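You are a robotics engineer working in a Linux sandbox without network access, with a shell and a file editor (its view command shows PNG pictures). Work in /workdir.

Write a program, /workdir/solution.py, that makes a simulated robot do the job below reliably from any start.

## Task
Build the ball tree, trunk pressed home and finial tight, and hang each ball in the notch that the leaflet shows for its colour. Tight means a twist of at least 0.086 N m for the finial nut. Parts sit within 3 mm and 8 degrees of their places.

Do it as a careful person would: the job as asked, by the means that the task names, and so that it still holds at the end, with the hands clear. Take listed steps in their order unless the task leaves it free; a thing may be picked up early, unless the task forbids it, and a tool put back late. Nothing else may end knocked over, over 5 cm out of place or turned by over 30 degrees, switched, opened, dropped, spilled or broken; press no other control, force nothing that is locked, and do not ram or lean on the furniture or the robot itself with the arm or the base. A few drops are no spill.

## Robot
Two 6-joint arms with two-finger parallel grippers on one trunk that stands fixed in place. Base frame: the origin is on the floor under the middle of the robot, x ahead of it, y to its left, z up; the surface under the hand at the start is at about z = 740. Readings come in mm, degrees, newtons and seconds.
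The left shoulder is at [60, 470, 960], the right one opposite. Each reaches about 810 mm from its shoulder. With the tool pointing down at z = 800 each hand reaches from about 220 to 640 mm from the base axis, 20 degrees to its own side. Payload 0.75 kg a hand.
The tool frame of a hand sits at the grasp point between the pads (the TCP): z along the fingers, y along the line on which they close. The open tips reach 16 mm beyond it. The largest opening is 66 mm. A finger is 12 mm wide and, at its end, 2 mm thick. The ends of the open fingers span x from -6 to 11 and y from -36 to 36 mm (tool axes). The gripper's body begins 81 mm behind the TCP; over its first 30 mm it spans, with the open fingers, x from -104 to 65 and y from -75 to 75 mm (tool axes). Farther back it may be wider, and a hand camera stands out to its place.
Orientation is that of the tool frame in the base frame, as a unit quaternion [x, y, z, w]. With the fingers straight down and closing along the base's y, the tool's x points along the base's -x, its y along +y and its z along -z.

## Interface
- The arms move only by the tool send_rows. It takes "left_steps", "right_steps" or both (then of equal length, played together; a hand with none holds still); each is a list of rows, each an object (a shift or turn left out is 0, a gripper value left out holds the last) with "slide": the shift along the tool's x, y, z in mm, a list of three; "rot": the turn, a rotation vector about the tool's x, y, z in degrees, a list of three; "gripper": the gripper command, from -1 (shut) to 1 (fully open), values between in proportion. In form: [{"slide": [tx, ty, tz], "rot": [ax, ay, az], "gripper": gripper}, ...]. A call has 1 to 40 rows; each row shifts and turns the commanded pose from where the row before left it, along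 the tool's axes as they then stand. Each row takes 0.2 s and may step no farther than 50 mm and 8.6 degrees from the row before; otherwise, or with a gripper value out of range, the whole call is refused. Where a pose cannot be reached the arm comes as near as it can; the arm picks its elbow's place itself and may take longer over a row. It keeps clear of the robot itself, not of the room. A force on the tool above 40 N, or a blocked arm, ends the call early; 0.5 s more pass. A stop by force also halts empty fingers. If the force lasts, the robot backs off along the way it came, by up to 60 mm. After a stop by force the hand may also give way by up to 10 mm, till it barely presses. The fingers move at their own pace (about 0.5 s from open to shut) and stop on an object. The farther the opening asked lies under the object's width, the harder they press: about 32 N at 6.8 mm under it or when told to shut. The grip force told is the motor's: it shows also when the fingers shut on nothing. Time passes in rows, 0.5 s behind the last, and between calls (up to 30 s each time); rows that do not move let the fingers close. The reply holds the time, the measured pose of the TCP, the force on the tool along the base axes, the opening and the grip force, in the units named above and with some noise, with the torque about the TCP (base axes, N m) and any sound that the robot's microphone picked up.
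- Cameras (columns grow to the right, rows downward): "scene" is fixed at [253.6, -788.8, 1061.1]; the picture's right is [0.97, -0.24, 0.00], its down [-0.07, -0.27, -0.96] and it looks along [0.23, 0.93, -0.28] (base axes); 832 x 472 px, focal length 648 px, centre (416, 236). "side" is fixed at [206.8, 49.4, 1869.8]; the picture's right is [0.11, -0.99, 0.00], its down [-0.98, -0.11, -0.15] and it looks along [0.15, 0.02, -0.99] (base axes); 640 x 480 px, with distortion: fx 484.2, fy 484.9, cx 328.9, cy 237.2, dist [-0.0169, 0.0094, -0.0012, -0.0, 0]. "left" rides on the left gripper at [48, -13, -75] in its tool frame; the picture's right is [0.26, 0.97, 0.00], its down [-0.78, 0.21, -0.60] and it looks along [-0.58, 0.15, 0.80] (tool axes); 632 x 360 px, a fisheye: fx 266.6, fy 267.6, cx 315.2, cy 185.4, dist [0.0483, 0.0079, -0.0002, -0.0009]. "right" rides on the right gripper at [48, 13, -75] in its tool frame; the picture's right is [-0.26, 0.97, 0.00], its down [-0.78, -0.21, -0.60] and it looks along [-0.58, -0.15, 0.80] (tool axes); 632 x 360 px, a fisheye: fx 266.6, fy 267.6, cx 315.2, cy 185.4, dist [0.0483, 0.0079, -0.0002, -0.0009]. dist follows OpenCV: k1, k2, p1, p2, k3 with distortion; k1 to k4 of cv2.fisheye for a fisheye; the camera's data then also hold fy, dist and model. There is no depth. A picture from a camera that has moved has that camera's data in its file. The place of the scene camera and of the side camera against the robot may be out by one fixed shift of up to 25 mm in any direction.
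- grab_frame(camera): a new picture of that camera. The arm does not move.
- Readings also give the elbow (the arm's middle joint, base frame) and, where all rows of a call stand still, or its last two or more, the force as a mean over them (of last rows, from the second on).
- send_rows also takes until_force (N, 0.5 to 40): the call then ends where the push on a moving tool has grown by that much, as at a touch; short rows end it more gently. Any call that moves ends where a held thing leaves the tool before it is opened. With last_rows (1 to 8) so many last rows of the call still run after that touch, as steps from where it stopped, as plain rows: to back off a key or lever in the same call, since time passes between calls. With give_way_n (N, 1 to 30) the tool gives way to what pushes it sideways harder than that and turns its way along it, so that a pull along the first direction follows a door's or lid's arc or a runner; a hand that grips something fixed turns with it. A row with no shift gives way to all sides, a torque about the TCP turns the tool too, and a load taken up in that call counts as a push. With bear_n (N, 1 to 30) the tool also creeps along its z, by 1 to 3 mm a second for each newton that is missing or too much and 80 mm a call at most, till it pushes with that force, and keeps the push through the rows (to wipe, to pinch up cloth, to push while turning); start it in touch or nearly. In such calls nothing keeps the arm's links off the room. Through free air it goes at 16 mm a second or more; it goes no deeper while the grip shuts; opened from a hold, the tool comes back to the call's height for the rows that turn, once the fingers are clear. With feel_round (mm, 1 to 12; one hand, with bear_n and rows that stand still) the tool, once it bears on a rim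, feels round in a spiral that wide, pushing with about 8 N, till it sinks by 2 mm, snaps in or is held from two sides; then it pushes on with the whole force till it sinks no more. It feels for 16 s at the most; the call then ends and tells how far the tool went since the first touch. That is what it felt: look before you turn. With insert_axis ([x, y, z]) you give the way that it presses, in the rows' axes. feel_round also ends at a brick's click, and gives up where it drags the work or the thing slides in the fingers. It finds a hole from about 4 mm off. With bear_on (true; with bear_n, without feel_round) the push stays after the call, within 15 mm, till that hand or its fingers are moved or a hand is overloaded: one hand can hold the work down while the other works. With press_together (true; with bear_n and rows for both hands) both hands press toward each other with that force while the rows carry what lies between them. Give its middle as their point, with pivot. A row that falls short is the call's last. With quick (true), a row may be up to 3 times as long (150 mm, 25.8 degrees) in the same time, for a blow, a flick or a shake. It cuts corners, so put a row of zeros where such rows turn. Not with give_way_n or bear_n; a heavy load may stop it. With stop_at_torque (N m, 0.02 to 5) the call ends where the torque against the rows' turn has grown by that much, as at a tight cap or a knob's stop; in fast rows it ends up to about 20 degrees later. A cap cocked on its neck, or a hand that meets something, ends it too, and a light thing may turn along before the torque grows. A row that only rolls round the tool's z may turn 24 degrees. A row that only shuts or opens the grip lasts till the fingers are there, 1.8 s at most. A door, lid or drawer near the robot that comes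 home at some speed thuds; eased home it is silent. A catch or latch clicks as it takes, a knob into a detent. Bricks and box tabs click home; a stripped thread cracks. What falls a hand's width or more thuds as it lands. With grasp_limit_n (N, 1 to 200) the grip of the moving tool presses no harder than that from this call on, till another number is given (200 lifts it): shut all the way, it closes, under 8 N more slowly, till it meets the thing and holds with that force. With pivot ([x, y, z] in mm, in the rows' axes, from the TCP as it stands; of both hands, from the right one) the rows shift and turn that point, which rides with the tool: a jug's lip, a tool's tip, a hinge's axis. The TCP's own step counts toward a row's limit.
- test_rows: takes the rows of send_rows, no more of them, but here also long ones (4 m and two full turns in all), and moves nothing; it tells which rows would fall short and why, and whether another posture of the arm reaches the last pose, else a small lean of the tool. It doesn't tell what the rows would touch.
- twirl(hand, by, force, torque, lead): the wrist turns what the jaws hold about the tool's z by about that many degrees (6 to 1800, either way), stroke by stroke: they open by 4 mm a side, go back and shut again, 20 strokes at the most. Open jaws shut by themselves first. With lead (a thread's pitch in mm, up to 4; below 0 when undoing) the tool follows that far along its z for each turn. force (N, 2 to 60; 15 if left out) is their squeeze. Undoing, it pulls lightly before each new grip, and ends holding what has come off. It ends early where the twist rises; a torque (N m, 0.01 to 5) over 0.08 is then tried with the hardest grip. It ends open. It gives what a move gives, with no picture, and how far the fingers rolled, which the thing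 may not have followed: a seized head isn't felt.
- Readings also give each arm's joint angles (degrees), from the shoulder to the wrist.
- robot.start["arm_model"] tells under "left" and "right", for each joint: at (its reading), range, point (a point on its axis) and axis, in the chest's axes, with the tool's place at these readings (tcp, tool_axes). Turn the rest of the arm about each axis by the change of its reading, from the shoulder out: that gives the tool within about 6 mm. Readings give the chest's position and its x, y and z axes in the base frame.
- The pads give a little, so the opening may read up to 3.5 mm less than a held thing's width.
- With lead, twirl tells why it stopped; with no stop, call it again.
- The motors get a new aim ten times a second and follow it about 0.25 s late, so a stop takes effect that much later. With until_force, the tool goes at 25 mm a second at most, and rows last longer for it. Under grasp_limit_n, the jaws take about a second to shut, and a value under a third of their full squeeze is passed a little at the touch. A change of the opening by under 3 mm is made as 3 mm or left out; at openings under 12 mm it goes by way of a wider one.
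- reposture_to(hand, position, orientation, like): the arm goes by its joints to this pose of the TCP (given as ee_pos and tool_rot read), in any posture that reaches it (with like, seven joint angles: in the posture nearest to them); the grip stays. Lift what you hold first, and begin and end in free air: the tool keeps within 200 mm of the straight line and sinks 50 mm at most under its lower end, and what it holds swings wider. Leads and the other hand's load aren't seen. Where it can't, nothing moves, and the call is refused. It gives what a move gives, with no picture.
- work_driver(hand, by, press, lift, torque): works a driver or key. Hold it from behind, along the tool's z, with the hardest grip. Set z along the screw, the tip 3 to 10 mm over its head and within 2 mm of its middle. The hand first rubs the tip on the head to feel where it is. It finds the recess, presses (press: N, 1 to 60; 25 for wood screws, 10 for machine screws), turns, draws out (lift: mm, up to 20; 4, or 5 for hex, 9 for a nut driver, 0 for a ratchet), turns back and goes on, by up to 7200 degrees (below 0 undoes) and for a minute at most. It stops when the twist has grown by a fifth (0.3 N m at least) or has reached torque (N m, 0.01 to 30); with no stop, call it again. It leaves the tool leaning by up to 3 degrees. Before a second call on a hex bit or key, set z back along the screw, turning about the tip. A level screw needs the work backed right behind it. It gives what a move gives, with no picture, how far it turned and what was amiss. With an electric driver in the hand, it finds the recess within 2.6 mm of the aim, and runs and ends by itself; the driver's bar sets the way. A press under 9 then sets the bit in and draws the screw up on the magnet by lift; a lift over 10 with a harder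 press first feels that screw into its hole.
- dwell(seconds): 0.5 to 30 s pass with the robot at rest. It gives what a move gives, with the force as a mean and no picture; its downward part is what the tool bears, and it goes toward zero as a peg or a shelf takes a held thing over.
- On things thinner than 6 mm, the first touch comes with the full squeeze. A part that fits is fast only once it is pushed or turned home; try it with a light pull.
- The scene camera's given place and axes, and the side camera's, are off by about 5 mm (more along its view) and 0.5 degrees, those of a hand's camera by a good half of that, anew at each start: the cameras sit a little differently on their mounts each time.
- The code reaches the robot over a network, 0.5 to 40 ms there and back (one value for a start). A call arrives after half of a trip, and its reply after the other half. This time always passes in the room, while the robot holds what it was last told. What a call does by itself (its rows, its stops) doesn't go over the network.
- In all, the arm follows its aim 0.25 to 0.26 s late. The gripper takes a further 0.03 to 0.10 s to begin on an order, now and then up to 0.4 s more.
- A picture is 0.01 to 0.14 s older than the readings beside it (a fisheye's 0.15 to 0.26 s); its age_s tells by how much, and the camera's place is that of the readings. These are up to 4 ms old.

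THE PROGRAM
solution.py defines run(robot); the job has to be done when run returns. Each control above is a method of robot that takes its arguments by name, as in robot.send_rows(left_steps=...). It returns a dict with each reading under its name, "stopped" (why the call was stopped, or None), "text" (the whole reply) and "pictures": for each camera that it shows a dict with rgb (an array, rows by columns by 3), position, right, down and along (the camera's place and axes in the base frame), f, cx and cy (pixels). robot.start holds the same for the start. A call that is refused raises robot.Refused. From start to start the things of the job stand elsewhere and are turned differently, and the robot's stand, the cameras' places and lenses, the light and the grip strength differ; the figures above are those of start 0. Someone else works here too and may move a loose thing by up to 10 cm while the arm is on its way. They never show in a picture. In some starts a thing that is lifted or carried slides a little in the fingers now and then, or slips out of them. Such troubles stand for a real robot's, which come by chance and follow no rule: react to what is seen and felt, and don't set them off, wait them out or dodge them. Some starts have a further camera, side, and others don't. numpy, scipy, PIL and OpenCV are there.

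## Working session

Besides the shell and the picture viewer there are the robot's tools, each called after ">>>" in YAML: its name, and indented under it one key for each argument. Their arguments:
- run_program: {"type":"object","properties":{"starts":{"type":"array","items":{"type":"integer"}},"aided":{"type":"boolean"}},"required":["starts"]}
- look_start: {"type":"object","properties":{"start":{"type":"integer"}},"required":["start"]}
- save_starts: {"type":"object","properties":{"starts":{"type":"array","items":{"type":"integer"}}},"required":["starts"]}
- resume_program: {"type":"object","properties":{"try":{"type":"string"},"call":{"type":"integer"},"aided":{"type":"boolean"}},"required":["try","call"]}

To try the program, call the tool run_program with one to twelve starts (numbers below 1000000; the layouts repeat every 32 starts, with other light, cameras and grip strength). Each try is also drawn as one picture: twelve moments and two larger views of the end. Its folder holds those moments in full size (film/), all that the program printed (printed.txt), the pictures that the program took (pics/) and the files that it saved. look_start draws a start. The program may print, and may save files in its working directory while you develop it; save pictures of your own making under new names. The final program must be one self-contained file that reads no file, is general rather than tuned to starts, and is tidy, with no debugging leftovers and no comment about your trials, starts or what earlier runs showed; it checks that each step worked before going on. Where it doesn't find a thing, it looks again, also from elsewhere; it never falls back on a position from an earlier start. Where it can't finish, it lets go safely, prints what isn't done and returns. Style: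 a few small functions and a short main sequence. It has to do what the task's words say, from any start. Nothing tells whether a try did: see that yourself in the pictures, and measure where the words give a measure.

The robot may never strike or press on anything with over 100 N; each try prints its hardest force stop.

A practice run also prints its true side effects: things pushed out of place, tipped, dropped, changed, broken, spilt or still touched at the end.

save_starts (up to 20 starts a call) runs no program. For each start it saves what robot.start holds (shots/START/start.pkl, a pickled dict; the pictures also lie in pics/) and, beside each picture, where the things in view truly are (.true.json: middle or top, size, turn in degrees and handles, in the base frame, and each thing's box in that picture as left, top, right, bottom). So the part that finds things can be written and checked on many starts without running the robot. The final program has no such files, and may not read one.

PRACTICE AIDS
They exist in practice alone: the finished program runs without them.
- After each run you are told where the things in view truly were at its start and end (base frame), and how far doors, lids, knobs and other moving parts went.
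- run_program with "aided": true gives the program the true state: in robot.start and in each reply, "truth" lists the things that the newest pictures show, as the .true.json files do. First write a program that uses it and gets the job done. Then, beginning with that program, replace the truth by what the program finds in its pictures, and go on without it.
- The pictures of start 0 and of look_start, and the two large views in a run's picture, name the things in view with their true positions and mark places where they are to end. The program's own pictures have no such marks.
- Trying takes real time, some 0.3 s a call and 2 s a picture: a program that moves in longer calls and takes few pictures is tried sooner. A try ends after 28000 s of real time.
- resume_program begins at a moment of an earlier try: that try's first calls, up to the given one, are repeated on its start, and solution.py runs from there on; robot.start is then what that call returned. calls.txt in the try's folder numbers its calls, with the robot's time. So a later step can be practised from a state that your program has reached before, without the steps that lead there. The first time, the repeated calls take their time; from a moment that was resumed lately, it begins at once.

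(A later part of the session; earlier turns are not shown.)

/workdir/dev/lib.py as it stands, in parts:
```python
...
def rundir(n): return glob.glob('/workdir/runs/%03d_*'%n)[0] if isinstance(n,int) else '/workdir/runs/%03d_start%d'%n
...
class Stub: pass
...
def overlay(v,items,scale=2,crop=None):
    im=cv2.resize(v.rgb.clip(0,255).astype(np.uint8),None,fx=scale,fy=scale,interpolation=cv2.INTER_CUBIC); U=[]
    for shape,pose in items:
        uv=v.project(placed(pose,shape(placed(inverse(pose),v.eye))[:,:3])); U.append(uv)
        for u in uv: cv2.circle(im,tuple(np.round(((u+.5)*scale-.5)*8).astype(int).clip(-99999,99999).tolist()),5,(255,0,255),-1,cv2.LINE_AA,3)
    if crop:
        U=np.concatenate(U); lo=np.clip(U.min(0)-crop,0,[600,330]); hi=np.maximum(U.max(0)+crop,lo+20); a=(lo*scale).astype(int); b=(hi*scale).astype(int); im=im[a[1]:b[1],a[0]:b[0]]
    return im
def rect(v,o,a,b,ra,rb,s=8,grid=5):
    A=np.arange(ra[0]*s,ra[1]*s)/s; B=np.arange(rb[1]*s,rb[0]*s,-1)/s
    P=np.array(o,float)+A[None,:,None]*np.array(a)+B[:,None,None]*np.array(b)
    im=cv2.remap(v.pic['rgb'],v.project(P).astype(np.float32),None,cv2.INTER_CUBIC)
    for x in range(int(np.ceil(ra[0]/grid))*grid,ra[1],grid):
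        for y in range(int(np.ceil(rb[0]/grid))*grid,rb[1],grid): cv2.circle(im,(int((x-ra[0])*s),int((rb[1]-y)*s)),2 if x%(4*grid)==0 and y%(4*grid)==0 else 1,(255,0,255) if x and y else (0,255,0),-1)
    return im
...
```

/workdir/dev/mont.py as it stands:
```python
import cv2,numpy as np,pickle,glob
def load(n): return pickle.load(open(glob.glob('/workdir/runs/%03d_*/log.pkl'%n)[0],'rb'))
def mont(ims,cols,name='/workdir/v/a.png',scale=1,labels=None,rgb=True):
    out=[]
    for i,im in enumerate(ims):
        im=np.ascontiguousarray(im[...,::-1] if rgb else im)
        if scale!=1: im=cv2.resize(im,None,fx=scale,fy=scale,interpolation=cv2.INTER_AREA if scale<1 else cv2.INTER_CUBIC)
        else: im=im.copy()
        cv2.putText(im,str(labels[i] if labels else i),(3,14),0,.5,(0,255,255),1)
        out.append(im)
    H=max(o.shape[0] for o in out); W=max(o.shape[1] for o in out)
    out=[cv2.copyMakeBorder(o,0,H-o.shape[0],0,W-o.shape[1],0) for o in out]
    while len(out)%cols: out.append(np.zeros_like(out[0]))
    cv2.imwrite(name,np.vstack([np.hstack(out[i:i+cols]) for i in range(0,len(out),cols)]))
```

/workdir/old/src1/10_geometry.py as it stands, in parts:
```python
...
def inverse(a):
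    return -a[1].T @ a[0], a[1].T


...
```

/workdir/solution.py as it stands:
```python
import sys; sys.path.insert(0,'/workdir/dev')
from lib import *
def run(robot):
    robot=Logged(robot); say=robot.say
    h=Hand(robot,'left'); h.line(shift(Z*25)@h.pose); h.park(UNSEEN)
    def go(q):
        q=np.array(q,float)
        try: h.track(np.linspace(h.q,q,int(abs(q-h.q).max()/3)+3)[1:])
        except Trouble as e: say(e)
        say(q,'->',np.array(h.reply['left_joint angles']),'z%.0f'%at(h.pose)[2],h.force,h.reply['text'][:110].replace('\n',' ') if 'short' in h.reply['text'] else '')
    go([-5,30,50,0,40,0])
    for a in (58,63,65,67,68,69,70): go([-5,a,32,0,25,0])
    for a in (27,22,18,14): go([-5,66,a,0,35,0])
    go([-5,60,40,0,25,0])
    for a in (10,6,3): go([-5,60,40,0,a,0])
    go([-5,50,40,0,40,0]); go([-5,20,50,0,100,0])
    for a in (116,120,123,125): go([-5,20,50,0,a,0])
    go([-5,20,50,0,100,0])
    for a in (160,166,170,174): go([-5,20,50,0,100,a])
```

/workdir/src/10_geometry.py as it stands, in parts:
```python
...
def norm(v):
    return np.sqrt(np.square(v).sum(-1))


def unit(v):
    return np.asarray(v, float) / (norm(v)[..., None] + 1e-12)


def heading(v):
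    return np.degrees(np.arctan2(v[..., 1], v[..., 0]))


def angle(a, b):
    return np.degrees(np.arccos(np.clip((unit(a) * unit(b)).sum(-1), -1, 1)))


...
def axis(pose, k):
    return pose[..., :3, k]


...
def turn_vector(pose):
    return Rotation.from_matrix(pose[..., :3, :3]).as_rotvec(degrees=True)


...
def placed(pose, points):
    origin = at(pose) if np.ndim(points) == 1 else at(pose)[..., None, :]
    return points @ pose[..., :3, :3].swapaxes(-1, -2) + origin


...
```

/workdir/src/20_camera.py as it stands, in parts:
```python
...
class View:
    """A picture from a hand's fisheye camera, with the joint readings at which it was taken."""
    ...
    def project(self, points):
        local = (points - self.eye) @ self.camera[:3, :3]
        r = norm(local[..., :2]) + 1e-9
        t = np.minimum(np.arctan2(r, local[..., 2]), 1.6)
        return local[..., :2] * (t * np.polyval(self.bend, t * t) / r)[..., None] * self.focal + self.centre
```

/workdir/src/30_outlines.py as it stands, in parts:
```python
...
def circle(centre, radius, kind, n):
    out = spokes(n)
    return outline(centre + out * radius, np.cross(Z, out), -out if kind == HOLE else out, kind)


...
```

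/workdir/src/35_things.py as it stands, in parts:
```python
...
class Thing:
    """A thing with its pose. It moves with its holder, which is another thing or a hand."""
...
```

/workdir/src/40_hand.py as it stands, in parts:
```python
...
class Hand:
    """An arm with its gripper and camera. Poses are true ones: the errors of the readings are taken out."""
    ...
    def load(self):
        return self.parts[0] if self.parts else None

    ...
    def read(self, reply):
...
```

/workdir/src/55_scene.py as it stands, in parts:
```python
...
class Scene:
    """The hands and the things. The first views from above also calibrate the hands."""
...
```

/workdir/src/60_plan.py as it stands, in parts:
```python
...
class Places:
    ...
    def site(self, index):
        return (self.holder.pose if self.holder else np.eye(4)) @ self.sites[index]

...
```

```bash
cd /workdir; cat > dev/tail.py <<'EOF'


# ================================================================ practice harness
import os, pickle, time, traceback
np.set_printoptions(suppress=True, precision=1, linewidth=200)
class Logged:
    def __init__(s, robot):
        s._r = robot; s.start = robot.start; s.Refused = robot.Refused; s._f = open('log.pk', 'wb'); s.n = 0; s._w('start', {}, robot.start)
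        s.truth = robot.start.get('truth'); s.out = open('out.txt', 'w'); s.t = 0; s.scene = None; s.cpu = time.process_time()
    def _w(s, name, k, r):
        r = dict(r); r['pictures'] = {c: dict(p, rgb=cv2.imencode('.png', p['rgb'])[1]) for c, p in r['pictures'].items()}
        pickle.dump((name, k, r), s._f); s._f.flush()
    def note(s, **k): pickle.dump(('note', k, {}), s._f); s._f.flush()
    def say(s, *a): _print('[%d %ds]' % (s.n, s.t), *a, file=s.out, flush=True)
    def __getattr__(s, name):
        def call(**k):
            if name == 'grab_frame' and s.scene: s.note(state=_state(s.scene))
            r = getattr(s._r, name)(**k); s.n += 1; s._w(name, k, r); s.truth = r.get('truth') or s.truth; s.t = r.get('time', s.t)
            if r.get('stopped'): s.say('STOP', r['stopped'], r['left_contact_force'], r['right_contact_force'])
            for key in r:
                if 'sound' in key or 'heard' in key: s.say('SOUND', r[key])
            return r
        return call
_print = print
def print(*a): _R.say('>>', *a); _print(*a)
def _state(sc):
    ix = lambda h: None if h is None else h.side if isinstance(h, Hand) else sc.things.index(h)
    return dict(things=[(t.kind.name, ix(t.holder), t.local.copy(), t.rest.copy()) for t in sc.things],
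                hands=[dict(errors=h.errors.copy(), tones=h.table_tones, grips=[k for k, v in globals().items() if v is h.grips and v is not None and k.isupper()]) for h in sc.hands])
def _show(p): return '%s x%.0f z(%.0f>%.0f)' % (at(p), heading(axis(p, 0)), heading(axis(p, 2)), angle(axis(p, 2), Z))
def _true(t):
    word = {'arm': 'notched', 'trunk': 'tree trunk'}.get(t.kind.name, t.kind.name)
    c = placed(t.pose, Z * {'base': -14, 'trunk': 90, 'finial': 3.5, 'board': -10, 'block': -13}.get(t.kind.name, -27 if t.kind in BALL_KINDS else 0))
    L = [u for u in _R.truth or [] if word in u['name']]
    if not L: return ''
    u = min(L, key=lambda u: norm(u['centre'] - c)); return 'true%+.0f%+.0f%+.0f y%d t%d' % (*(u['centre'] - c), u['yaw'], u['tilt'])
def _name(v): return next(k for k, w in globals().items() if w is v and k.isupper())
_fits = []
_fit_init = Fit.__init__
def _fi(self, *a, **k): _fit_init(self, *a, **k); _fits.append(self); del _fits[:-200]
Fit.__init__ = _fi
def _wrap(name, after=None, before=None):
    f = globals()[name]
    def g(*a, **k):
        pre = before(*a, **k) if before else None
        r = f(*a, **k)
        if after: after(r, pre, *a, **k)
        return r
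    globals()[name] = g
def _delta(a, b): return '%s %.1fdeg' % (at(b) - at(a), norm(turn_vector(inverse(a) @ b)))
def _pre_load(view, hand): _fits.clear(); return hand.load.local
_wrap('refit_load', lambda r, pre, view, hand: _R.say('   load', ' '.join('%.2f' % f.score for f in _fits[:2]), 'max%.2f' % max(f.score for f in _fits) if len(_fits) > 2 else '', _delta(pre, hand.load.local), 'w%.1f' % hand.width), _pre_load)
def _pre_sight(views, t): _fits.clear(); return t.pose
_wrap('sight', lambda r, pre, views, t: _R.say('   sight', t.kind.name, ' '.join('%.2f/%.1f' % (f.score, f.seen) for f in _fits), _delta(pre, t.pose), '' if r else 'FAILED'), _pre_sight)
_wrap('fit_on_entry', lambda r, pre, views, t: _R.say('   entry %.2f' % r.score, placed(inverse(t.seat[0].site(t.seat[1])), at(r.pose))))
_wrap('locate', lambda r, pre, kind, views, *a: _R.scene and _R.say('   locate', kind.name, '%.2f' % r.score, _show(r.pose)))
_wrap('examine', lambda r, pre, sc, t: _R.say('  examined', t.kind.name, _true(t)))
def _lean(p): return angle(axis(p, 2), -Z)
def _plan(sc, t, p):
    end = p.places.site(p.site) @ p.turn
    return '%s %s %s cost%.0f lean%.0f>%.0f to %s %s' % (t.kind.name, p.hand.side, _name(p.grips), p.cost, _lean(t.pose @ p.grip), _lean(end @ p.grip), p.places.holder.kind.name if p.places.holder else 'table', _show(end))
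_wrap('pick', lambda r, pre, sc, t, p: _R.say('  picked', _true(t)), lambda sc, t, p: _R.say(' PICK', _plan(sc, t, p)))
_wrap('put', None, lambda sc, t, p: _R.say(' PUT', _plan(sc, t, p)))
_wrap('carry_to', lambda r, pre, p, t, o, trim=True: (not trim or norm(r) > 1) and _R.say('   carry', o, r, p.hand.force))
_wrap('wiggle', None, lambda h: _R.say('   WIGGLE'))
_wrap('look_again', None, lambda sc: _R.say('LOOK AGAIN'))
_wrap('screw_stroke', lambda r, pre, h, n, tw: _R.say('   twists', len(tw), ' '.join('%d' % (100 * x) for x in tw[pre:]), h.force, _true(n)), lambda h, n, tw: len(tw))
for _n in ('bring', 'press_home', 'move_tree', 'tighten', 'move_aside'):
    _wrap(_n, None, lambda sc, *a, _n=_n: _R.say(_n.upper(), a[0].kind.name if a and isinstance(a[0], Thing) else '', 'cpu%d' % (time.process_time() - _R.cpu)))
_scene_init = Scene.__init__
def _si(self, hands):
    _scene_init(self, hands); _R.scene = self; _R.note(top=self.top, walls=self.walls, state=_state(self))
    _R.say('SCENE miss %.2f' % self.miss, *[h.errors for h in hands])
Scene.__init__ = _si
_run = run
def run(robot):
    global _R
    _R = Logged(robot)
    try: _run(_R)
    except Exception: _R.say('CRASH', traceback.format_exc()[-900:]); raise
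    finally: _R.say('END cpu%d' % (time.process_time() - _R.cpu))
EOF
cat > dev/mk.sh <<'EOF'
#!/bin/bash
cd /workdir; cat src/*.py > solution.py; [ "$1" = final ] || cat dev/tail.py >> solution.py; python3 -c "import solution" && wc -l solution.py
EOF
chmod +x dev/mk.sh; dev/mk.sh; grep -h "left_torque\|tq\|\[0\.\|\[-0\." runs/020_start4/out.txt | tail -5 | cut -c1-200; python3 -m pyflakes solution.py 2>/dev/null | head
```

```text
1793 solution.py
[108] [0.11, 0.06, 0.07] [] [484.8 323.8 979.7] [0.2 2.7 0.5] w 0.0 tree trunk [480 293 859] y114 t2; finial nut [478 290 975] y26 t2; trunk block [449 605 753] y-116 t0
[121] [0.18, 0.24, 0.15] [] [478.6 305.  975.9] [-0.7 -0.4  0.3] w 25.7 tree trunk [464 285 858] y71 t0; finial nut [464 285 973] y-18 t0
[126] [0.08, -0.03, 0.09] [] [482.6 304.8 980.2] [ 1.6 -1.1 -0.7] w 0.0 tree trunk [453 293 860] y58 t3; finial nut [449 296 976] y-31 t3
[131] [0.13, 0.06, 0.07] [] [480.8 299.6 980.9] [ 3.6 -4.2  1.4] w 0.0 tree trunk [456 297 862] y58 t4; finial nut [454 305 977] y-31 t4
[136] [0.08, 0.1, 0.12] [] [480.  297.1 981.7] [-0.4 -2.3  1.2] w 0.0 tree trunk [457 295 860] y59 t2; finial nut [456 299 976] y-30 t2
```

>>> run_program:
  starts: [4,9,18]
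  aided: true

```text
start 4: the program ran to its end; ended at 1021 s after 543 calls; force stops 0; side effects: none; picture: runs/026_start4/film.png
truly, at the start (base frame, mm): tree base middle [509.0, 309.0, 754.0], turned -49.0 degrees; notched arm middle [487.0, 457.0, 747.0], turned -2.0 degrees; green bead middle [293.0, 377.0, 756.0], turned 79.0 degrees; red ball middle [405.0, 101.0, 782.0], turned -171.0 degrees; red ball middle [481.0, 123.0, 782.0], turned -135.0 degrees; cream ball middle [625.0, -36.0, 759.0], turned 89.0 degrees; cream ball middle [360.0, -141.0, 782.0], turned -32.0 degrees; notched arm middle [516.0, 507.0, 747.0], turned 2.0 degrees; green bead middle [374.0, 739.0, 756.0], turned -16.0 degrees; blue ball middle [538.0, -118.0, 782.0], turned -157.0 degrees; blue ball middle [564.0, 158.0, 782.0], turned 103.0 degrees; yellow ball middle [464.0, -114.0, 782.0], turned -57.0 degrees; yellow ball middle [386.0, -46.0, 791.0], turned 0.0 degrees; tree trunk middle [453.0, 606.0, 856.0], turned -116.0 degrees; finial nut middle [319.0, 586.0, 753.0], turned 2.0 degrees; ball board middle [420.0, -10.0, 750.0], turned -90.0 degrees
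truly, at the end (base frame, mm): tree base middle [509.0, 309.0, 754.0], turned -49.0 degrees; notched arm middle [487.0, 457.0, 747.0], turned -2.0 degrees; green bead middle [293.0, 377.0, 756.0], turned 79.0 degrees; red ball middle [405.0, 101.0, 782.0], turned -171.0 degrees; red ball middle [481.0, 123.0, 782.0], turned -135.0 degrees; cream ball middle [625.0, -36.0, 759.0], turned 89.0 degrees; cream ball middle [360.0, -141.0, 782.0], turned -32.0 degrees; notched arm middle [516.0, 507.0, 747.0], turned 2.0 degrees; green bead middle [374.0, 739.0, 756.0], turned -16.0 degrees; blue ball middle [538.0, -118.0, 782.0], turned -157.0 degrees; blue ball middle [564.0, 158.0, 782.0], turned 103.0 degrees; yellow ball middle [464.0, -114.0, 782.0], turned -57.0 degrees; yellow ball middle [386.0, -46.0, 791.0], turned 0.0 degrees; tree trunk middle [516.0, 321.0, 780.0], turned 143.0 degrees; finial nut middle [319.0, 586.0, 753.0], turned 2.0 degrees; trunk block middle [451.0, 606.0, 753.0], turned -116.0 degrees
Trouble: the base is not where it was.
Trouble: the base is not where it was.
Trouble: the base is not where it was.
Trouble: the base is not where it was.
Trouble: the base is not where it was.
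Trouble: the base is not where it was.
Not done: the base is not where it was.

start 9: the program ran to its end; ended at 1059 s after 545 calls; force stops 0; side effects: none; picture: runs/026_start9/film.png
truly, at the start (base frame, mm): tree base middle [488.0, 136.0, 754.0], turned 25.0 degrees; notched arm middle [291.0, 173.0, 747.0], turned -97.0 degrees; green bead middle [351.0, 449.0, 756.0], turned -167.0 degrees; red ball middle [358.0, -244.0, 761.0], turned -113.0 degrees; red ball middle [567.0, -77.0, 782.0], turned 77.0 degrees; cream ball middle [403.0, -48.0, 782.0], turned -128.0 degrees; cream ball middle [332.0, -265.0, 782.0], turned -175.0 degrees; notched arm middle [417.0, 362.0, 747.0], turned 4.0 degrees; green bead middle [255.0, 476.0, 756.0], turned -101.0 degrees; blue ball middle [248.0, -299.0, 782.0], turned -104.0 degrees; blue ball middle [475.0, -8.0, 782.0], turned -14.0 degrees; yellow ball middle [318.0, -42.0, 782.0], turned 68.0 degrees; yellow ball middle [557.0, -263.0, 782.0], turned -168.0 degrees; tree trunk middle [462.0, 467.0, 856.0], turned -119.0 degrees; finial nut middle [337.0, 548.0, 753.0], turned -29.0 degrees; ball board middle [370.0, -160.0, 750.0], turned -90.0 degrees
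truly, at the end (base frame, mm): tree base middle [488.0, 135.0, 754.0], turned 25.0 degrees; notched arm middle [291.0, 173.0, 747.0], turned -97.0 degrees; green bead middle [351.0, 449.0, 756.0], turned -167.0 degrees; red ball middle [358.0, -244.0, 761.0], turned -113.0 degrees; red ball middle [567.0, -77.0, 782.0], turned 77.0 degrees; cream ball middle [403.0, -48.0, 782.0], turned -128.0 degrees; cream ball middle [332.0, -265.0, 782.0], turned -175.0 degrees; notched arm middle [417.0, 362.0, 747.0], turned 4.0 degrees; green bead middle [255.0, 476.0, 756.0], turned -101.0 degrees; blue ball middle [248.0, -299.0, 782.0], turned -104.0 degrees; blue ball middle [475.0, -8.0, 782.0], turned -14.0 degrees; yellow ball middle [318.0, -42.0, 782.0], turned 68.0 degrees; yellow ball middle [557.0, -263.0, 782.0], turned -168.0 degrees; tree trunk middle [477.0, 185.0, 780.0], turned 24.0 degrees; finial nut middle [337.0, 548.0, 753.0], turned -29.0 degrees; ball board middle [370.0, -160.0, 750.0], turned -90.0 degrees
Trouble: the trunk is not where it was.
Trouble: the trunk is not where it was.
Trouble: the trunk is not where it was.
Trouble: the trunk is not where it was.
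Trouble: the trunk is not where it was.
Trouble: the trunk is not where it was.
Not done: the trunk is not where it was.

start 18: the program ran to its end; ended at 1045 s after 590 calls; force stops 0; side effects: bt arm1 is still touched; picture: runs/026_start18/film.png
truly, at the start (base frame, mm): tree base middle [537.0, 295.0, 754.0], turned 140.0 degrees; notched arm middle [405.0, 450.0, 747.0], turned -5.0 degrees; green bead middle [315.0, 764.0, 756.0], turned 73.0 degrees; red ball middle [441.0, -116.0, 782.0], turned 179.0 degrees; red ball middle [633.0, -135.0, 782.0], turned 36.0 degrees; cream ball middle [457.0, -50.0, 790.0], turned -72.0 degrees; cream ball middle [303.0, -144.0, 782.0], turned 135.0 degrees; notched arm middle [482.0, 508.0, 747.0], turned 0.0 degrees; green bead middle [311.0, 338.0, 756.0], turned 140.0 degrees; blue ball middle [298.0, 189.0, 782.0], turned -108.0 degrees; blue ball middle [464.0, 132.0, 782.0], turned -22.0 degrees; yellow ball middle [650.0, 125.0, 782.0], turned -109.0 degrees; yellow ball middle [385.0, 259.0, 782.0], turned -43.0 degrees; tree trunk middle [463.0, 637.0, 856.0], turned -92.0 degrees; finial nut middle [310.0, 577.0, 753.0], turned -18.0 degrees; ball board middle [420.0, -10.0, 750.0], turned -90.0 degrees
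truly, at the end (base frame, mm): tree base middle [593.0, 355.0, 754.0], turned -179.0 degrees; notched arm middle [405.0, 450.0, 747.0], turned -5.0 degrees; green bead middle [315.0, 764.0, 756.0], turned 73.0 degrees; red ball middle [441.0, -116.0, 782.0], turned 179.0 degrees; red ball middle [633.0, -135.0, 782.0], turned 36.0 degrees; cream ball middle [457.0, -50.0, 790.0], turned -72.0 degrees; cream ball middle [303.0, -144.0, 782.0], turned 135.0 degrees; notched arm middle [592.0, 356.0, 999.0], turned 0.0 degrees; green bead middle [311.0, 338.0, 756.0], turned 140.0 degrees; blue ball middle [298.0, 189.0, 782.0], turned -108.0 degrees; blue ball middle [464.0, 132.0, 782.0], turned -22.0 degrees; yellow ball middle [650.0, 125.0, 782.0], turned -109.0 degrees; yellow ball middle [385.0, 259.0, 782.0], turned -43.0 degrees; tree trunk middle [593.0, 355.0, 858.0], turned -90.0 degrees; finial nut middle [310.0, 577.0, 753.0], turned -18.0 degrees; trunk block middle [462.0, 637.0, 753.0], turned -92.0 degrees
Trouble: the trunk is stuck.
Trouble: the left hand cannot reach there.
Trouble: the left hand cannot reach there.
Trouble: the base is not where it was.
Trouble: the base is not where it was.
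Trouble: the base is not where it was.
Trouble: the base is not where it was.
Not done: the base is not where it was.
```

```bash
cd /workdir; for s in 4 9; do echo == $s; head -24 runs/026_start$s/out.txt | cut -c1-200; done; echo == 18; head -62 runs/026_start18/out.txt | cut -c1-170
```

```text
== 4
[78 155s] SCENE miss 0.37 [-1.4  0.4 -0.1  4.3 -1.9 -0.6 -1.3  2.   3.7 -1.1  0.7 -0.2 -0.2  0.  -0.2] [-1.2 -0.1  0.3  4.5 -2.1  0.8  0.8 -2.   5.1  4.4  3.  -3.9  0.1 -0.1  0. ]
[84 188s]    sight base 1.00/0.9 [-0.5  0.1  0.5] 2.2deg 
[84 188s]   examined base true-5-5-0 y-49 t0
[84 188s] BRING trunk cpu24
[90 200s]    sight block 0.65/0.9 [-0.1 -0.1 -0.2] 0.3deg 
[90 200s]   examined trunk true-4-6+0 y-116 t0
[90 200s]  PICK trunk left SHANK_GRIPS cost10 lean0>0 to base [514.1 314.3 768.4] x-49 z(8>0)
[93 206s]    sight trunk 0.57/1.0 [-0.2 -0.4 -0.1] 0.5deg 
[107 220s]    load 0.38 0.37 max0.38 [-0.4  0.4 -1.2] 0.5deg w8.9
[107 220s]   picked true-5-6-1 y-116 t0
[107 220s]  PUT trunk left SHANK_GRIPS cost4 lean2>2 to base [514.1 314.3 768.4] x41 z(8>0)
[114 229s]    load 0.33 0.33 max0.35 [ 0.5  0.3 -0.8] 2.6deg w8.9
[114 229s]    sight base 1.00/0.6 [-0.4 -0.  -0.5] 0.6deg 
[120 236s]    load 0.33 0.34 max0.46 [-44.9  10.6 -13.4] 23.5deg w8.9
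[120 236s]    sight base 0.57/0.7 [-0.3 -0.2  0. ] 0.7deg 
[126 244s]    carry [ 0.  0. 13.] [2.  0.3 3.6] [4.4 1.7 8.3]
[126 244s]    WIGGLE
[128 250s]    carry [ 0.  0. 13.] [-1.9  0.6 -1.9] [ 4.1 -0.7 -2.6]
[129 251s]    carry [0. 0. 3.] [-1.5 -0.5  2.1] [ 0.  -0.3  2.2]
[137 267s]    sight base 0.30/0.9 [0.  0.  0.1] 0.1deg FAILED
[137 267s] >> Trouble: the base is not where it was.
[138 268s] LOOK AGAIN
[212 393s]    sight base 0.30/0.8 [0. 0. 0.] 0.0deg FAILED
[212 393s]    locate base 0.59 [514.3 314.3 768.2] x-2 z(-31>1)
== 9
[78 155s] SCENE miss 0.35 [-0.1 -0.1 -0.4 -0.9 -0.5 -0.4 -0.5  1.5 -0.2 -4.2  1.5  6.5 -0.2  0.1 -0.2] [-0.8 -0.8 -0.   1.1  1.7  0.6  0.4 -1.4 -2.4  1.1  1.  -0.4 -0.2 -0.6  0.1]
[84 190s]    sight base 0.96/0.9 [-1.6  1.5  1.4] 1.2deg 
[84 190s]   examined base true-3+1-2 y25 t0
[84 190s] BRING trunk cpu25
[90 202s]    sight block 0.71/0.9 [-1.6 -0.2  1.4] 0.3deg 
[90 202s]   examined trunk true-4+1-1 y-119 t0
[90 202s]  PICK trunk left SHANK_GRIPS cost12 lean1>1 to base [490.7 134.6 770.2] x-155 z(-147>1)
[93 210s]    sight trunk 0.64/1.0 [ 0.2  0.1 -0.3] 0.3deg 
[100 218s]    load 0.37 0.37 max0.45 [-45.5  10.2  -9.3] 22.0deg w9.0
[100 218s]   picked true-7-11-3 y-118 t0
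[100 218s]  PUT trunk left SHANK_GRIPS cost15 lean0>22 to base [490.7 134.6 770.2] x115 z(-147>1)
[106 228s]    carry [ 0.  0. 55.] [-0.5 -1.3  0.5] [ 4.5 -2.4  1.1]
[108 229s]    load 0.31 0.47  [-0.1 -0.3 -0.7] 0.8deg w9.0
[108 229s]    sight base 0.93/0.4 [ 0.5 -0.9 -1.1] 0.7deg 
[118 240s]    load 0.45 0.47  [0.8 0.1 0.5] 0.3deg w9.0
[118 240s]    sight base 1.00/0.4 [-0.1  0.3  0.3] 0.0deg 
[124 246s]    carry [ 0.  0. 13.] [-0.8 -1.4  1.4] [ 0.3 -0.6  1.1]
[125 248s]    carry [0. 0. 3.] [ 5.  -3.8  8.4] [-1.2  2.3  9. ]
[125 248s]    WIGGLE
[127 254s]    carry [0. 0. 3.] [ 1.  -1.8  1.6] [-5.   3.8  0.7]
[135 271s]    sight base 0.37/0.9 [-0.3 -0.5 -0. ] 0.6deg 
[135 271s]    entry 0.03 [ 0.2 -0.1  0.3]
[135 271s] >> Trouble: the trunk is not where it was.
[136 273s] LOOK AGAIN
== 18
[78 155s] SCENE miss 0.38 [-1.5  0.1  0.1  3.3 -0.   2.3 -0.9  2.3  2.5  0.5 -0.3 -4.1 -0.4  0.   0. ] [-0.4 -0.9  0.6  0.8  2.   0.8  0.6 -2.1 -2.2 -3.2 -0.4  2.  -0.2 -
[84 188s]    sight base 0.99/0.9 [-1.6  0.9  1.3] 0.6deg 
[84 188s]   examined base true+3-1-2 y140 t0
[84 188s] BRING trunk cpu24
[90 201s]    sight block 0.68/0.9 [-1.   0.1 -0.4] 0.5deg 
[90 201s]   examined trunk true+1-2+0 y-92 t0
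[90 201s]  PICK trunk left SHANK_GRIPS cost10 lean0>0 to base [534.4 296.  769.6] x-41 z(74>0)
[93 208s]    sight trunk 0.59/1.0 [0.5 0.  0.1] 0.3deg 
[103 218s]    load 0.31 0.33 max0.33 [0. 0. 0.] 0.0deg w9.0
[103 218s]   picked true+0-3-0 y-92 t0
[103 218s]  PUT trunk left SHANK_GRIPS cost4 lean0>0 to base [534.4 296.  769.6] x49 z(74>0)
[111 228s]    load 0.33 0.37 max0.39 [ 0.6  0.3 -2.6] 2.7deg w9.0
[111 228s]    sight base 1.00/0.6 [ 0.6 -0.5 -1. ] 0.6deg 
[122 240s]    load 0.32 0.32 max0.33 [0. 0. 0.] 0.0deg w9.0
[122 240s]    sight base 1.00/0.4 [-0.3  0.4  0.1] 0.4deg 
[128 248s]    carry [ 0.  0. 13.] [ 4.7 -0.5  9.2] [ 2.8 -1.1  9.7]
[128 248s]    WIGGLE
[130 255s]    carry [ 0.  0. 13.] [ 3.6 -4.   8.1] [-3.2  0.2  8.4]
[131 256s]    carry [ 0.  0. 24.] [ 1.3 -0.9  2.1] [-2.7  0.  -1.6]
[132 257s]    carry [ 0.  0. 55.] [ 2.  -1.1  3.4] [ 0.  -0.2 -3.3]
[132 257s] >> Trouble: the trunk is stuck.
[132 257s]  PUT trunk left SHANK_GRIPS cost2 lean0>0 to base [534.7 295.8 768.6] x49 z(102>0)
[139 264s]    load 0.33 0.36 max0.36 [-4.   1.4 -0.7] 2.0deg w9.0
[139 264s]    sight base 1.00/0.6 [ 0.5 -0.3  0. ] 0.4deg 
[144 270s]    carry [ 0.  0. 55.] [ 1.2 -0.6  0.8] [ 2.6 -1.8  0.9]
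[148 274s]    load 0.36 0.34 max0.36 [-1.   0.2  1.3] 1.2deg w9.0
[148 274s]    sight base 1.00/0.4 [-0.5  0.3 -0.1] 0.4deg 
[153 280s]    carry [ 0.  0. 13.] [ 0.  -0.3  1.8] [2.2 0.3 1.7]
[154 281s]    carry [0. 0. 3.] [-0.4 -0.2  2.3] [-0.1  0.2  1.8]
[162 294s]    sight base 0.55/0.9 [-0.1 -0.1  0.5] 0.1deg 
[162 294s]    entry 0.55 [-0.   0.   2.5]
[162 294s]   examined trunk true+2-1-3 y-129 t0
[162 294s] PRESS_HOME  cpu29
[165 301s]    sight base 0.38/1.0 [ 0.4  0.1 -0.1] 1.4deg 
[174 319s] SOUND snap
[177 321s] MOVE_TREE  cpu30
[177 321s]  PUT base left PRESS_GRIPS cost204 lean1>1 to table [585. 355. 768.] x0 z(0>0)
[183 330s]    carry [ 0.  0. 20.] [ 1.8 -0.3  0.3] [ 8.2 -1.9 -8. ]
[185 331s]    load 0.40 0.41 max0.41 [0. 0. 0.] 0.0deg w9.0
[196 342s]    load 0.39 0.42 max0.42 [0. 0. 0.] 0.0deg w9.0
[201 349s]    carry [0. 0. 6.] [ 1.6 -0.1  1.8] [10.4 -0.7 -9.9]
[206 354s]    carry [0. 0. 0.] [ 2.9 -0.8  4. ] [13.6 -2.4 -2.8]
[208 357s] BRING arm cpu33
[214 369s]    locate arm 0.92 [479.9 509.9 747.5] x-0 z(-9>0)
[214 369s]   examined arm true+2-2-1 y0 t0
[214 369s]  PICK arm left HUB_GRIPS cost11 lean0>0 to base [585. 355. 871.] x0 z(0>0)
[217 374s]    sight arm 0.96/0.9 [ 0.3 -0.5 -0.9] 0.7deg 
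[231 390s]    load 0.85 0.85  [-0.3  0.4  0.7] 1.0deg w25.2
[231 390s]   picked true+1-2+1 y1 t0
[231 390s]  PUT arm left HUB_GRIPS cost7 lean1>1 to base [585. 355. 871.] x0 z(0>0)
[237 403s]    carry [  0.   0. 128.] [-18.9   5.2  -5.7] [11.5 -3.   2.4]
[239 404s]    load 0.72 0.72  [ 0.  -0.1  0.1] 0.1deg w25.2
[239 404s]    sight base 0.52/0.3 [6.6 0.2 0.6] 0.2deg 
[239 404s] >> Trouble: the left hand cannot reach there.
[239 404s]  PUT arm left HUB_GRIPS cost30 lean1>1 to base [591.5 355.4 871.6] x180 z(130>0)
[245 417s]    carry [  0.   0. 128.] [-24.2   5.8 -31.2] [ 6.7 -1.4  1.5]
[247 418s]    load 0.67 0.68  [-0.8 -0.3 -0.1] 0.2deg w25.2
[247 418s]    sight base 0.44/0.1 [-0.   0.   0.5] 0.1deg 
[252 424s]    carry [  0.   0. 128.] [-24.7   6.1 -40.3] [ 6.1 -0.5  9.4]
[257 430s]    carry [  0.   0. 106.] [-31.7   8.7 -44.1] [-9.7  4.7 -2.4]
[259 431s]    load 0.20 0.24 max0.76 [ 0.6 -0.  -0.3] 46.9deg w25.2
[259 431s]    sight base 0.21/0.3 [ 0.   0.  -1.1] 0.0deg FAILED
```

```bash
cd /workdir; cat >> dev/lib.py <<'EOF'
KINDS={k.name:k for k in [BASE,BOARD,BLOCK,TRUNK,ARM,BEAD,NUT]+BALL_KINDS}
_LOGS={}
def rawlog(n):
    if n not in _LOGS:
        out=[]
        with open(rundir(n)+'/log.pk','rb') as f:
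            while True:
                try: out.append(pickle.load(f))
                except (EOFError,pickle.UnpicklingError): break
        _LOGS[n]=out
    return _LOGS[n]
def frame_at(n,call):
    """the scene as the program knew it just before the picture of this call (or the next one)"""
    L=rawlog(n); rb=Stub(); rb.start=L[0][2]; sc=Scene.__new__(Scene); sc.hands=[Hand(rb,h) for h in SHOULDER]; sc.stale=False; i=0; last=L[0][2]
    for name,k,r in L[1:]:
        if name=='note':
            if 'top' in k: sc.top,sc.walls=k['top'],k['walls']
            if 'state' in k: st=k['state']
            continue
        i+=1
        if name!='grab_frame': last=r if 'left_ee_pos' in r else last; continue
        if i>=call: break
    H={h.side:h for h in sc.hands}
    for h,d in zip(sc.hands,st['hands']): h.errors=d['errors']; h.table_tones=d['tones']; h.grips=globals().get(d['grips'][0]) if d['grips'] else None; h.read(last)
    sc.things=T=[Thing(KINDS[k_],loc) for k_,_,loc,_ in st['things']]
    for t,(_,ho,_,rest) in zip(T,st['things']):
        t.rest=rest
        if ho is not None: t.holder=H[ho] if isinstance(ho,str) else T[ho]; t.holder.parts.append(t)
    sc.base,sc.board,sc.block,sc.trunk=[[t for t in T if t.kind is k_][0] for k_ in (BASE,BOARD,BLOCK,TRUNK)]
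    c=k['camera']; pic=dict(r['pictures'][c]); pic['rgb']=cv2.imdecode(pic['rgb'],1); v=View(pic,H[c]); v.pic=pic; v.truth=r.get('truth'); v.n=i
    return sc,v
def shots(n,calls,scale=1,cols=2,marks=True):
    ims=[];lab=[]
    for c in calls:
        sc,v=frame_at(n if not isinstance(c,tuple) else (n,c[0]),c if not isinstance(c,tuple) else c[1]); lab.append(str(c))
        im=cv2.resize(v.pic['rgb'],None,fx=scale,fy=scale,interpolation=cv2.INTER_CUBIC)
        for t in sc.things if marks else []:
            for u in v.project(placed(t.pose,t.kind.shape(placed(inverse(t.pose),v.eye))[:,:3])): cv2.circle(im,tuple(np.round((u+.5)*scale-.5).astype(int).clip(-9999,9999).tolist()),0,(255,0,255),-1)
        ims.append(im)
    mont(ims,cols,labels=lab)
EOF
python3 - <<'EOF'
import sys; sys.path.insert(0,'/workdir/dev')
from lib import *
shots(26,[(4,93),(4,107),(4,120),(18,148),(18,165),(18,185)],1.25)
EOF
```

```text
(no output)
```

View /workdir/v/a.png

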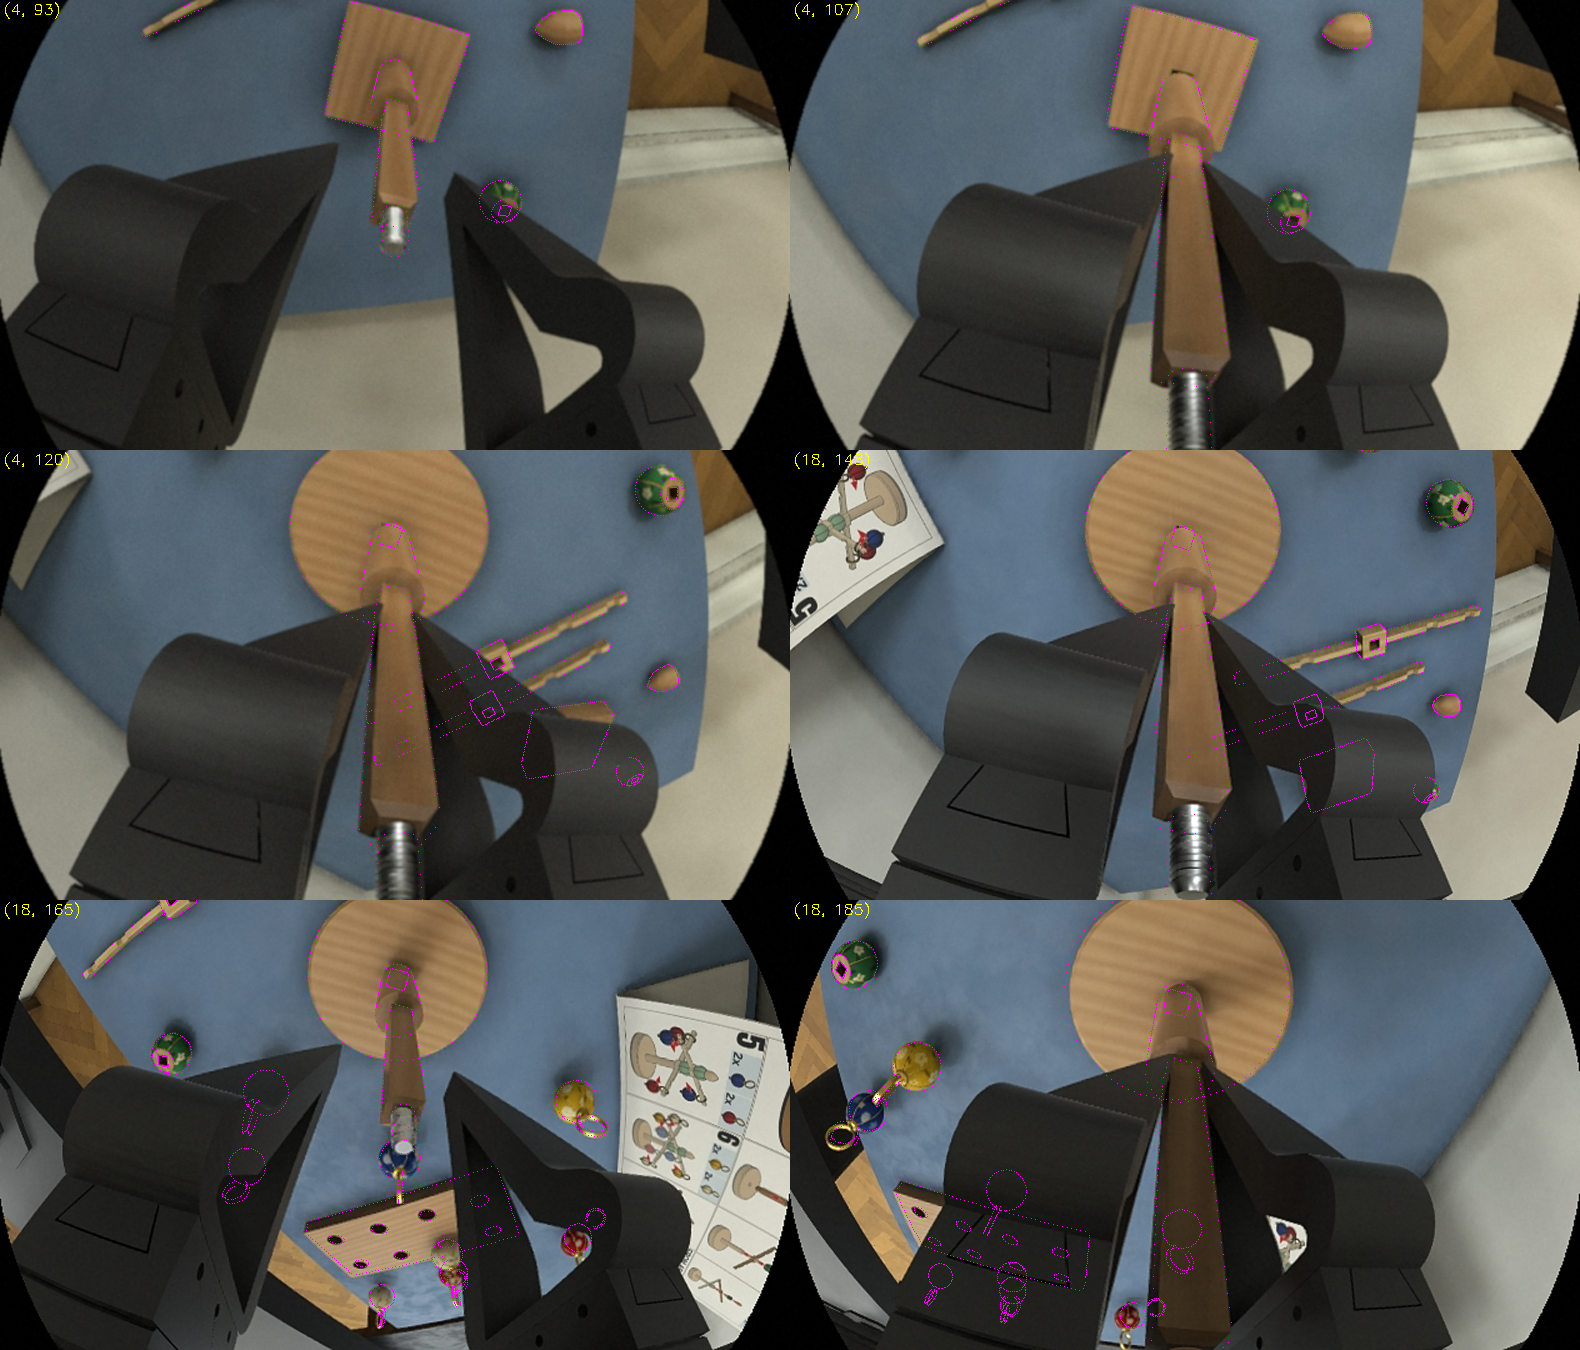

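```bash
cd /workdir; python3 - <<'EOF'
import sys; sys.path.insert(0,'/workdir/dev')
from lib import *
ims=[]
for s,c in ((4,107),(4,114),(18,139),(9,93),(18,159)):
    sc,v=frame_at((26,s),c); t=sc.trunk
    im=overlay(v,[(trunk_outline,t.pose)],3); h=cv2.resize(v.hidden,None,fx=3,fy=3,interpolation=0)>0; im[h]=im[h]*.7+[0,40,0]
    u=int(v.project(placed(t.pose,Z*120))[0]*3); ims.append(im[:,u-150:u+150])
mont(ims,5)
EOF
```

```text
(no output)
```

View /workdir/v/a.png

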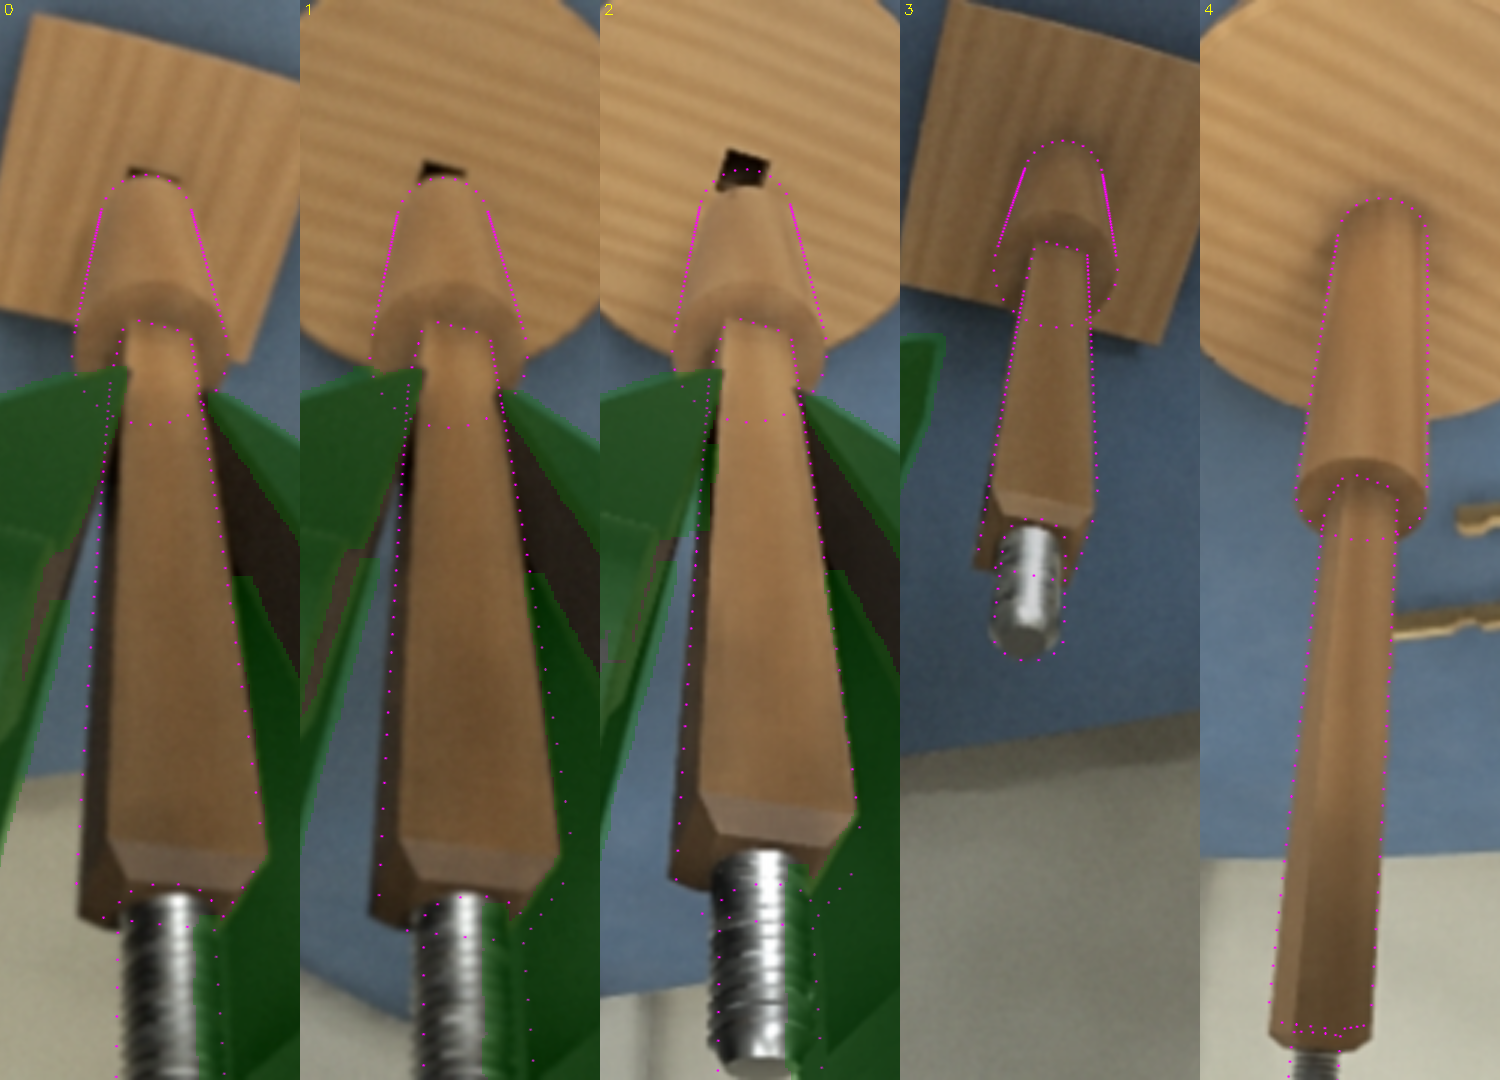

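```bash
cd /workdir; python3 - <<'EOF'
import sys; sys.path.insert(0,'/workdir/dev')
from lib import *
ims=[]
sc,v=frame_at((26,4),107); t=sc.trunk; P=t.pose
e=placed(inverse(P),v.eye); print(e)
a=axis(P,0)*np.sign(e[0]) if abs(e[0])>abs(e[1]) else axis(P,1)*np.sign(e[1]); b=np.cross(axis(P,2),a)
ims.append(rect(v,at(P)+a*5,b,axis(P,2),(-9,9),(170,200),20,2))
sc,v=frame_at((26,18),159); t=sc.trunk; f=Fit([v],trunk_outline,t.pose,[2,2,2,1,1,4]); P=f.pose; print(f.score,placed(inverse(P),v.eye))
for c in (159,162):
    sc,v=frame_at((26,18),c); a=unit((v.eye-at(P))*FLAT); b=np.cross(Z,a); print(v.eye-at(P))
    ims.append(rect(v,at(P),b,axis(P,2),(-12,12),(175,205),20,2))
mont(ims,3)
EOF
```

```text
[-44.5 -12.8 211.7]
0.532059805733817 [-100.6  -37.1  192.3]
[-35.4 -99.3 193.3]
[-104.8   18.2  194.6]
```

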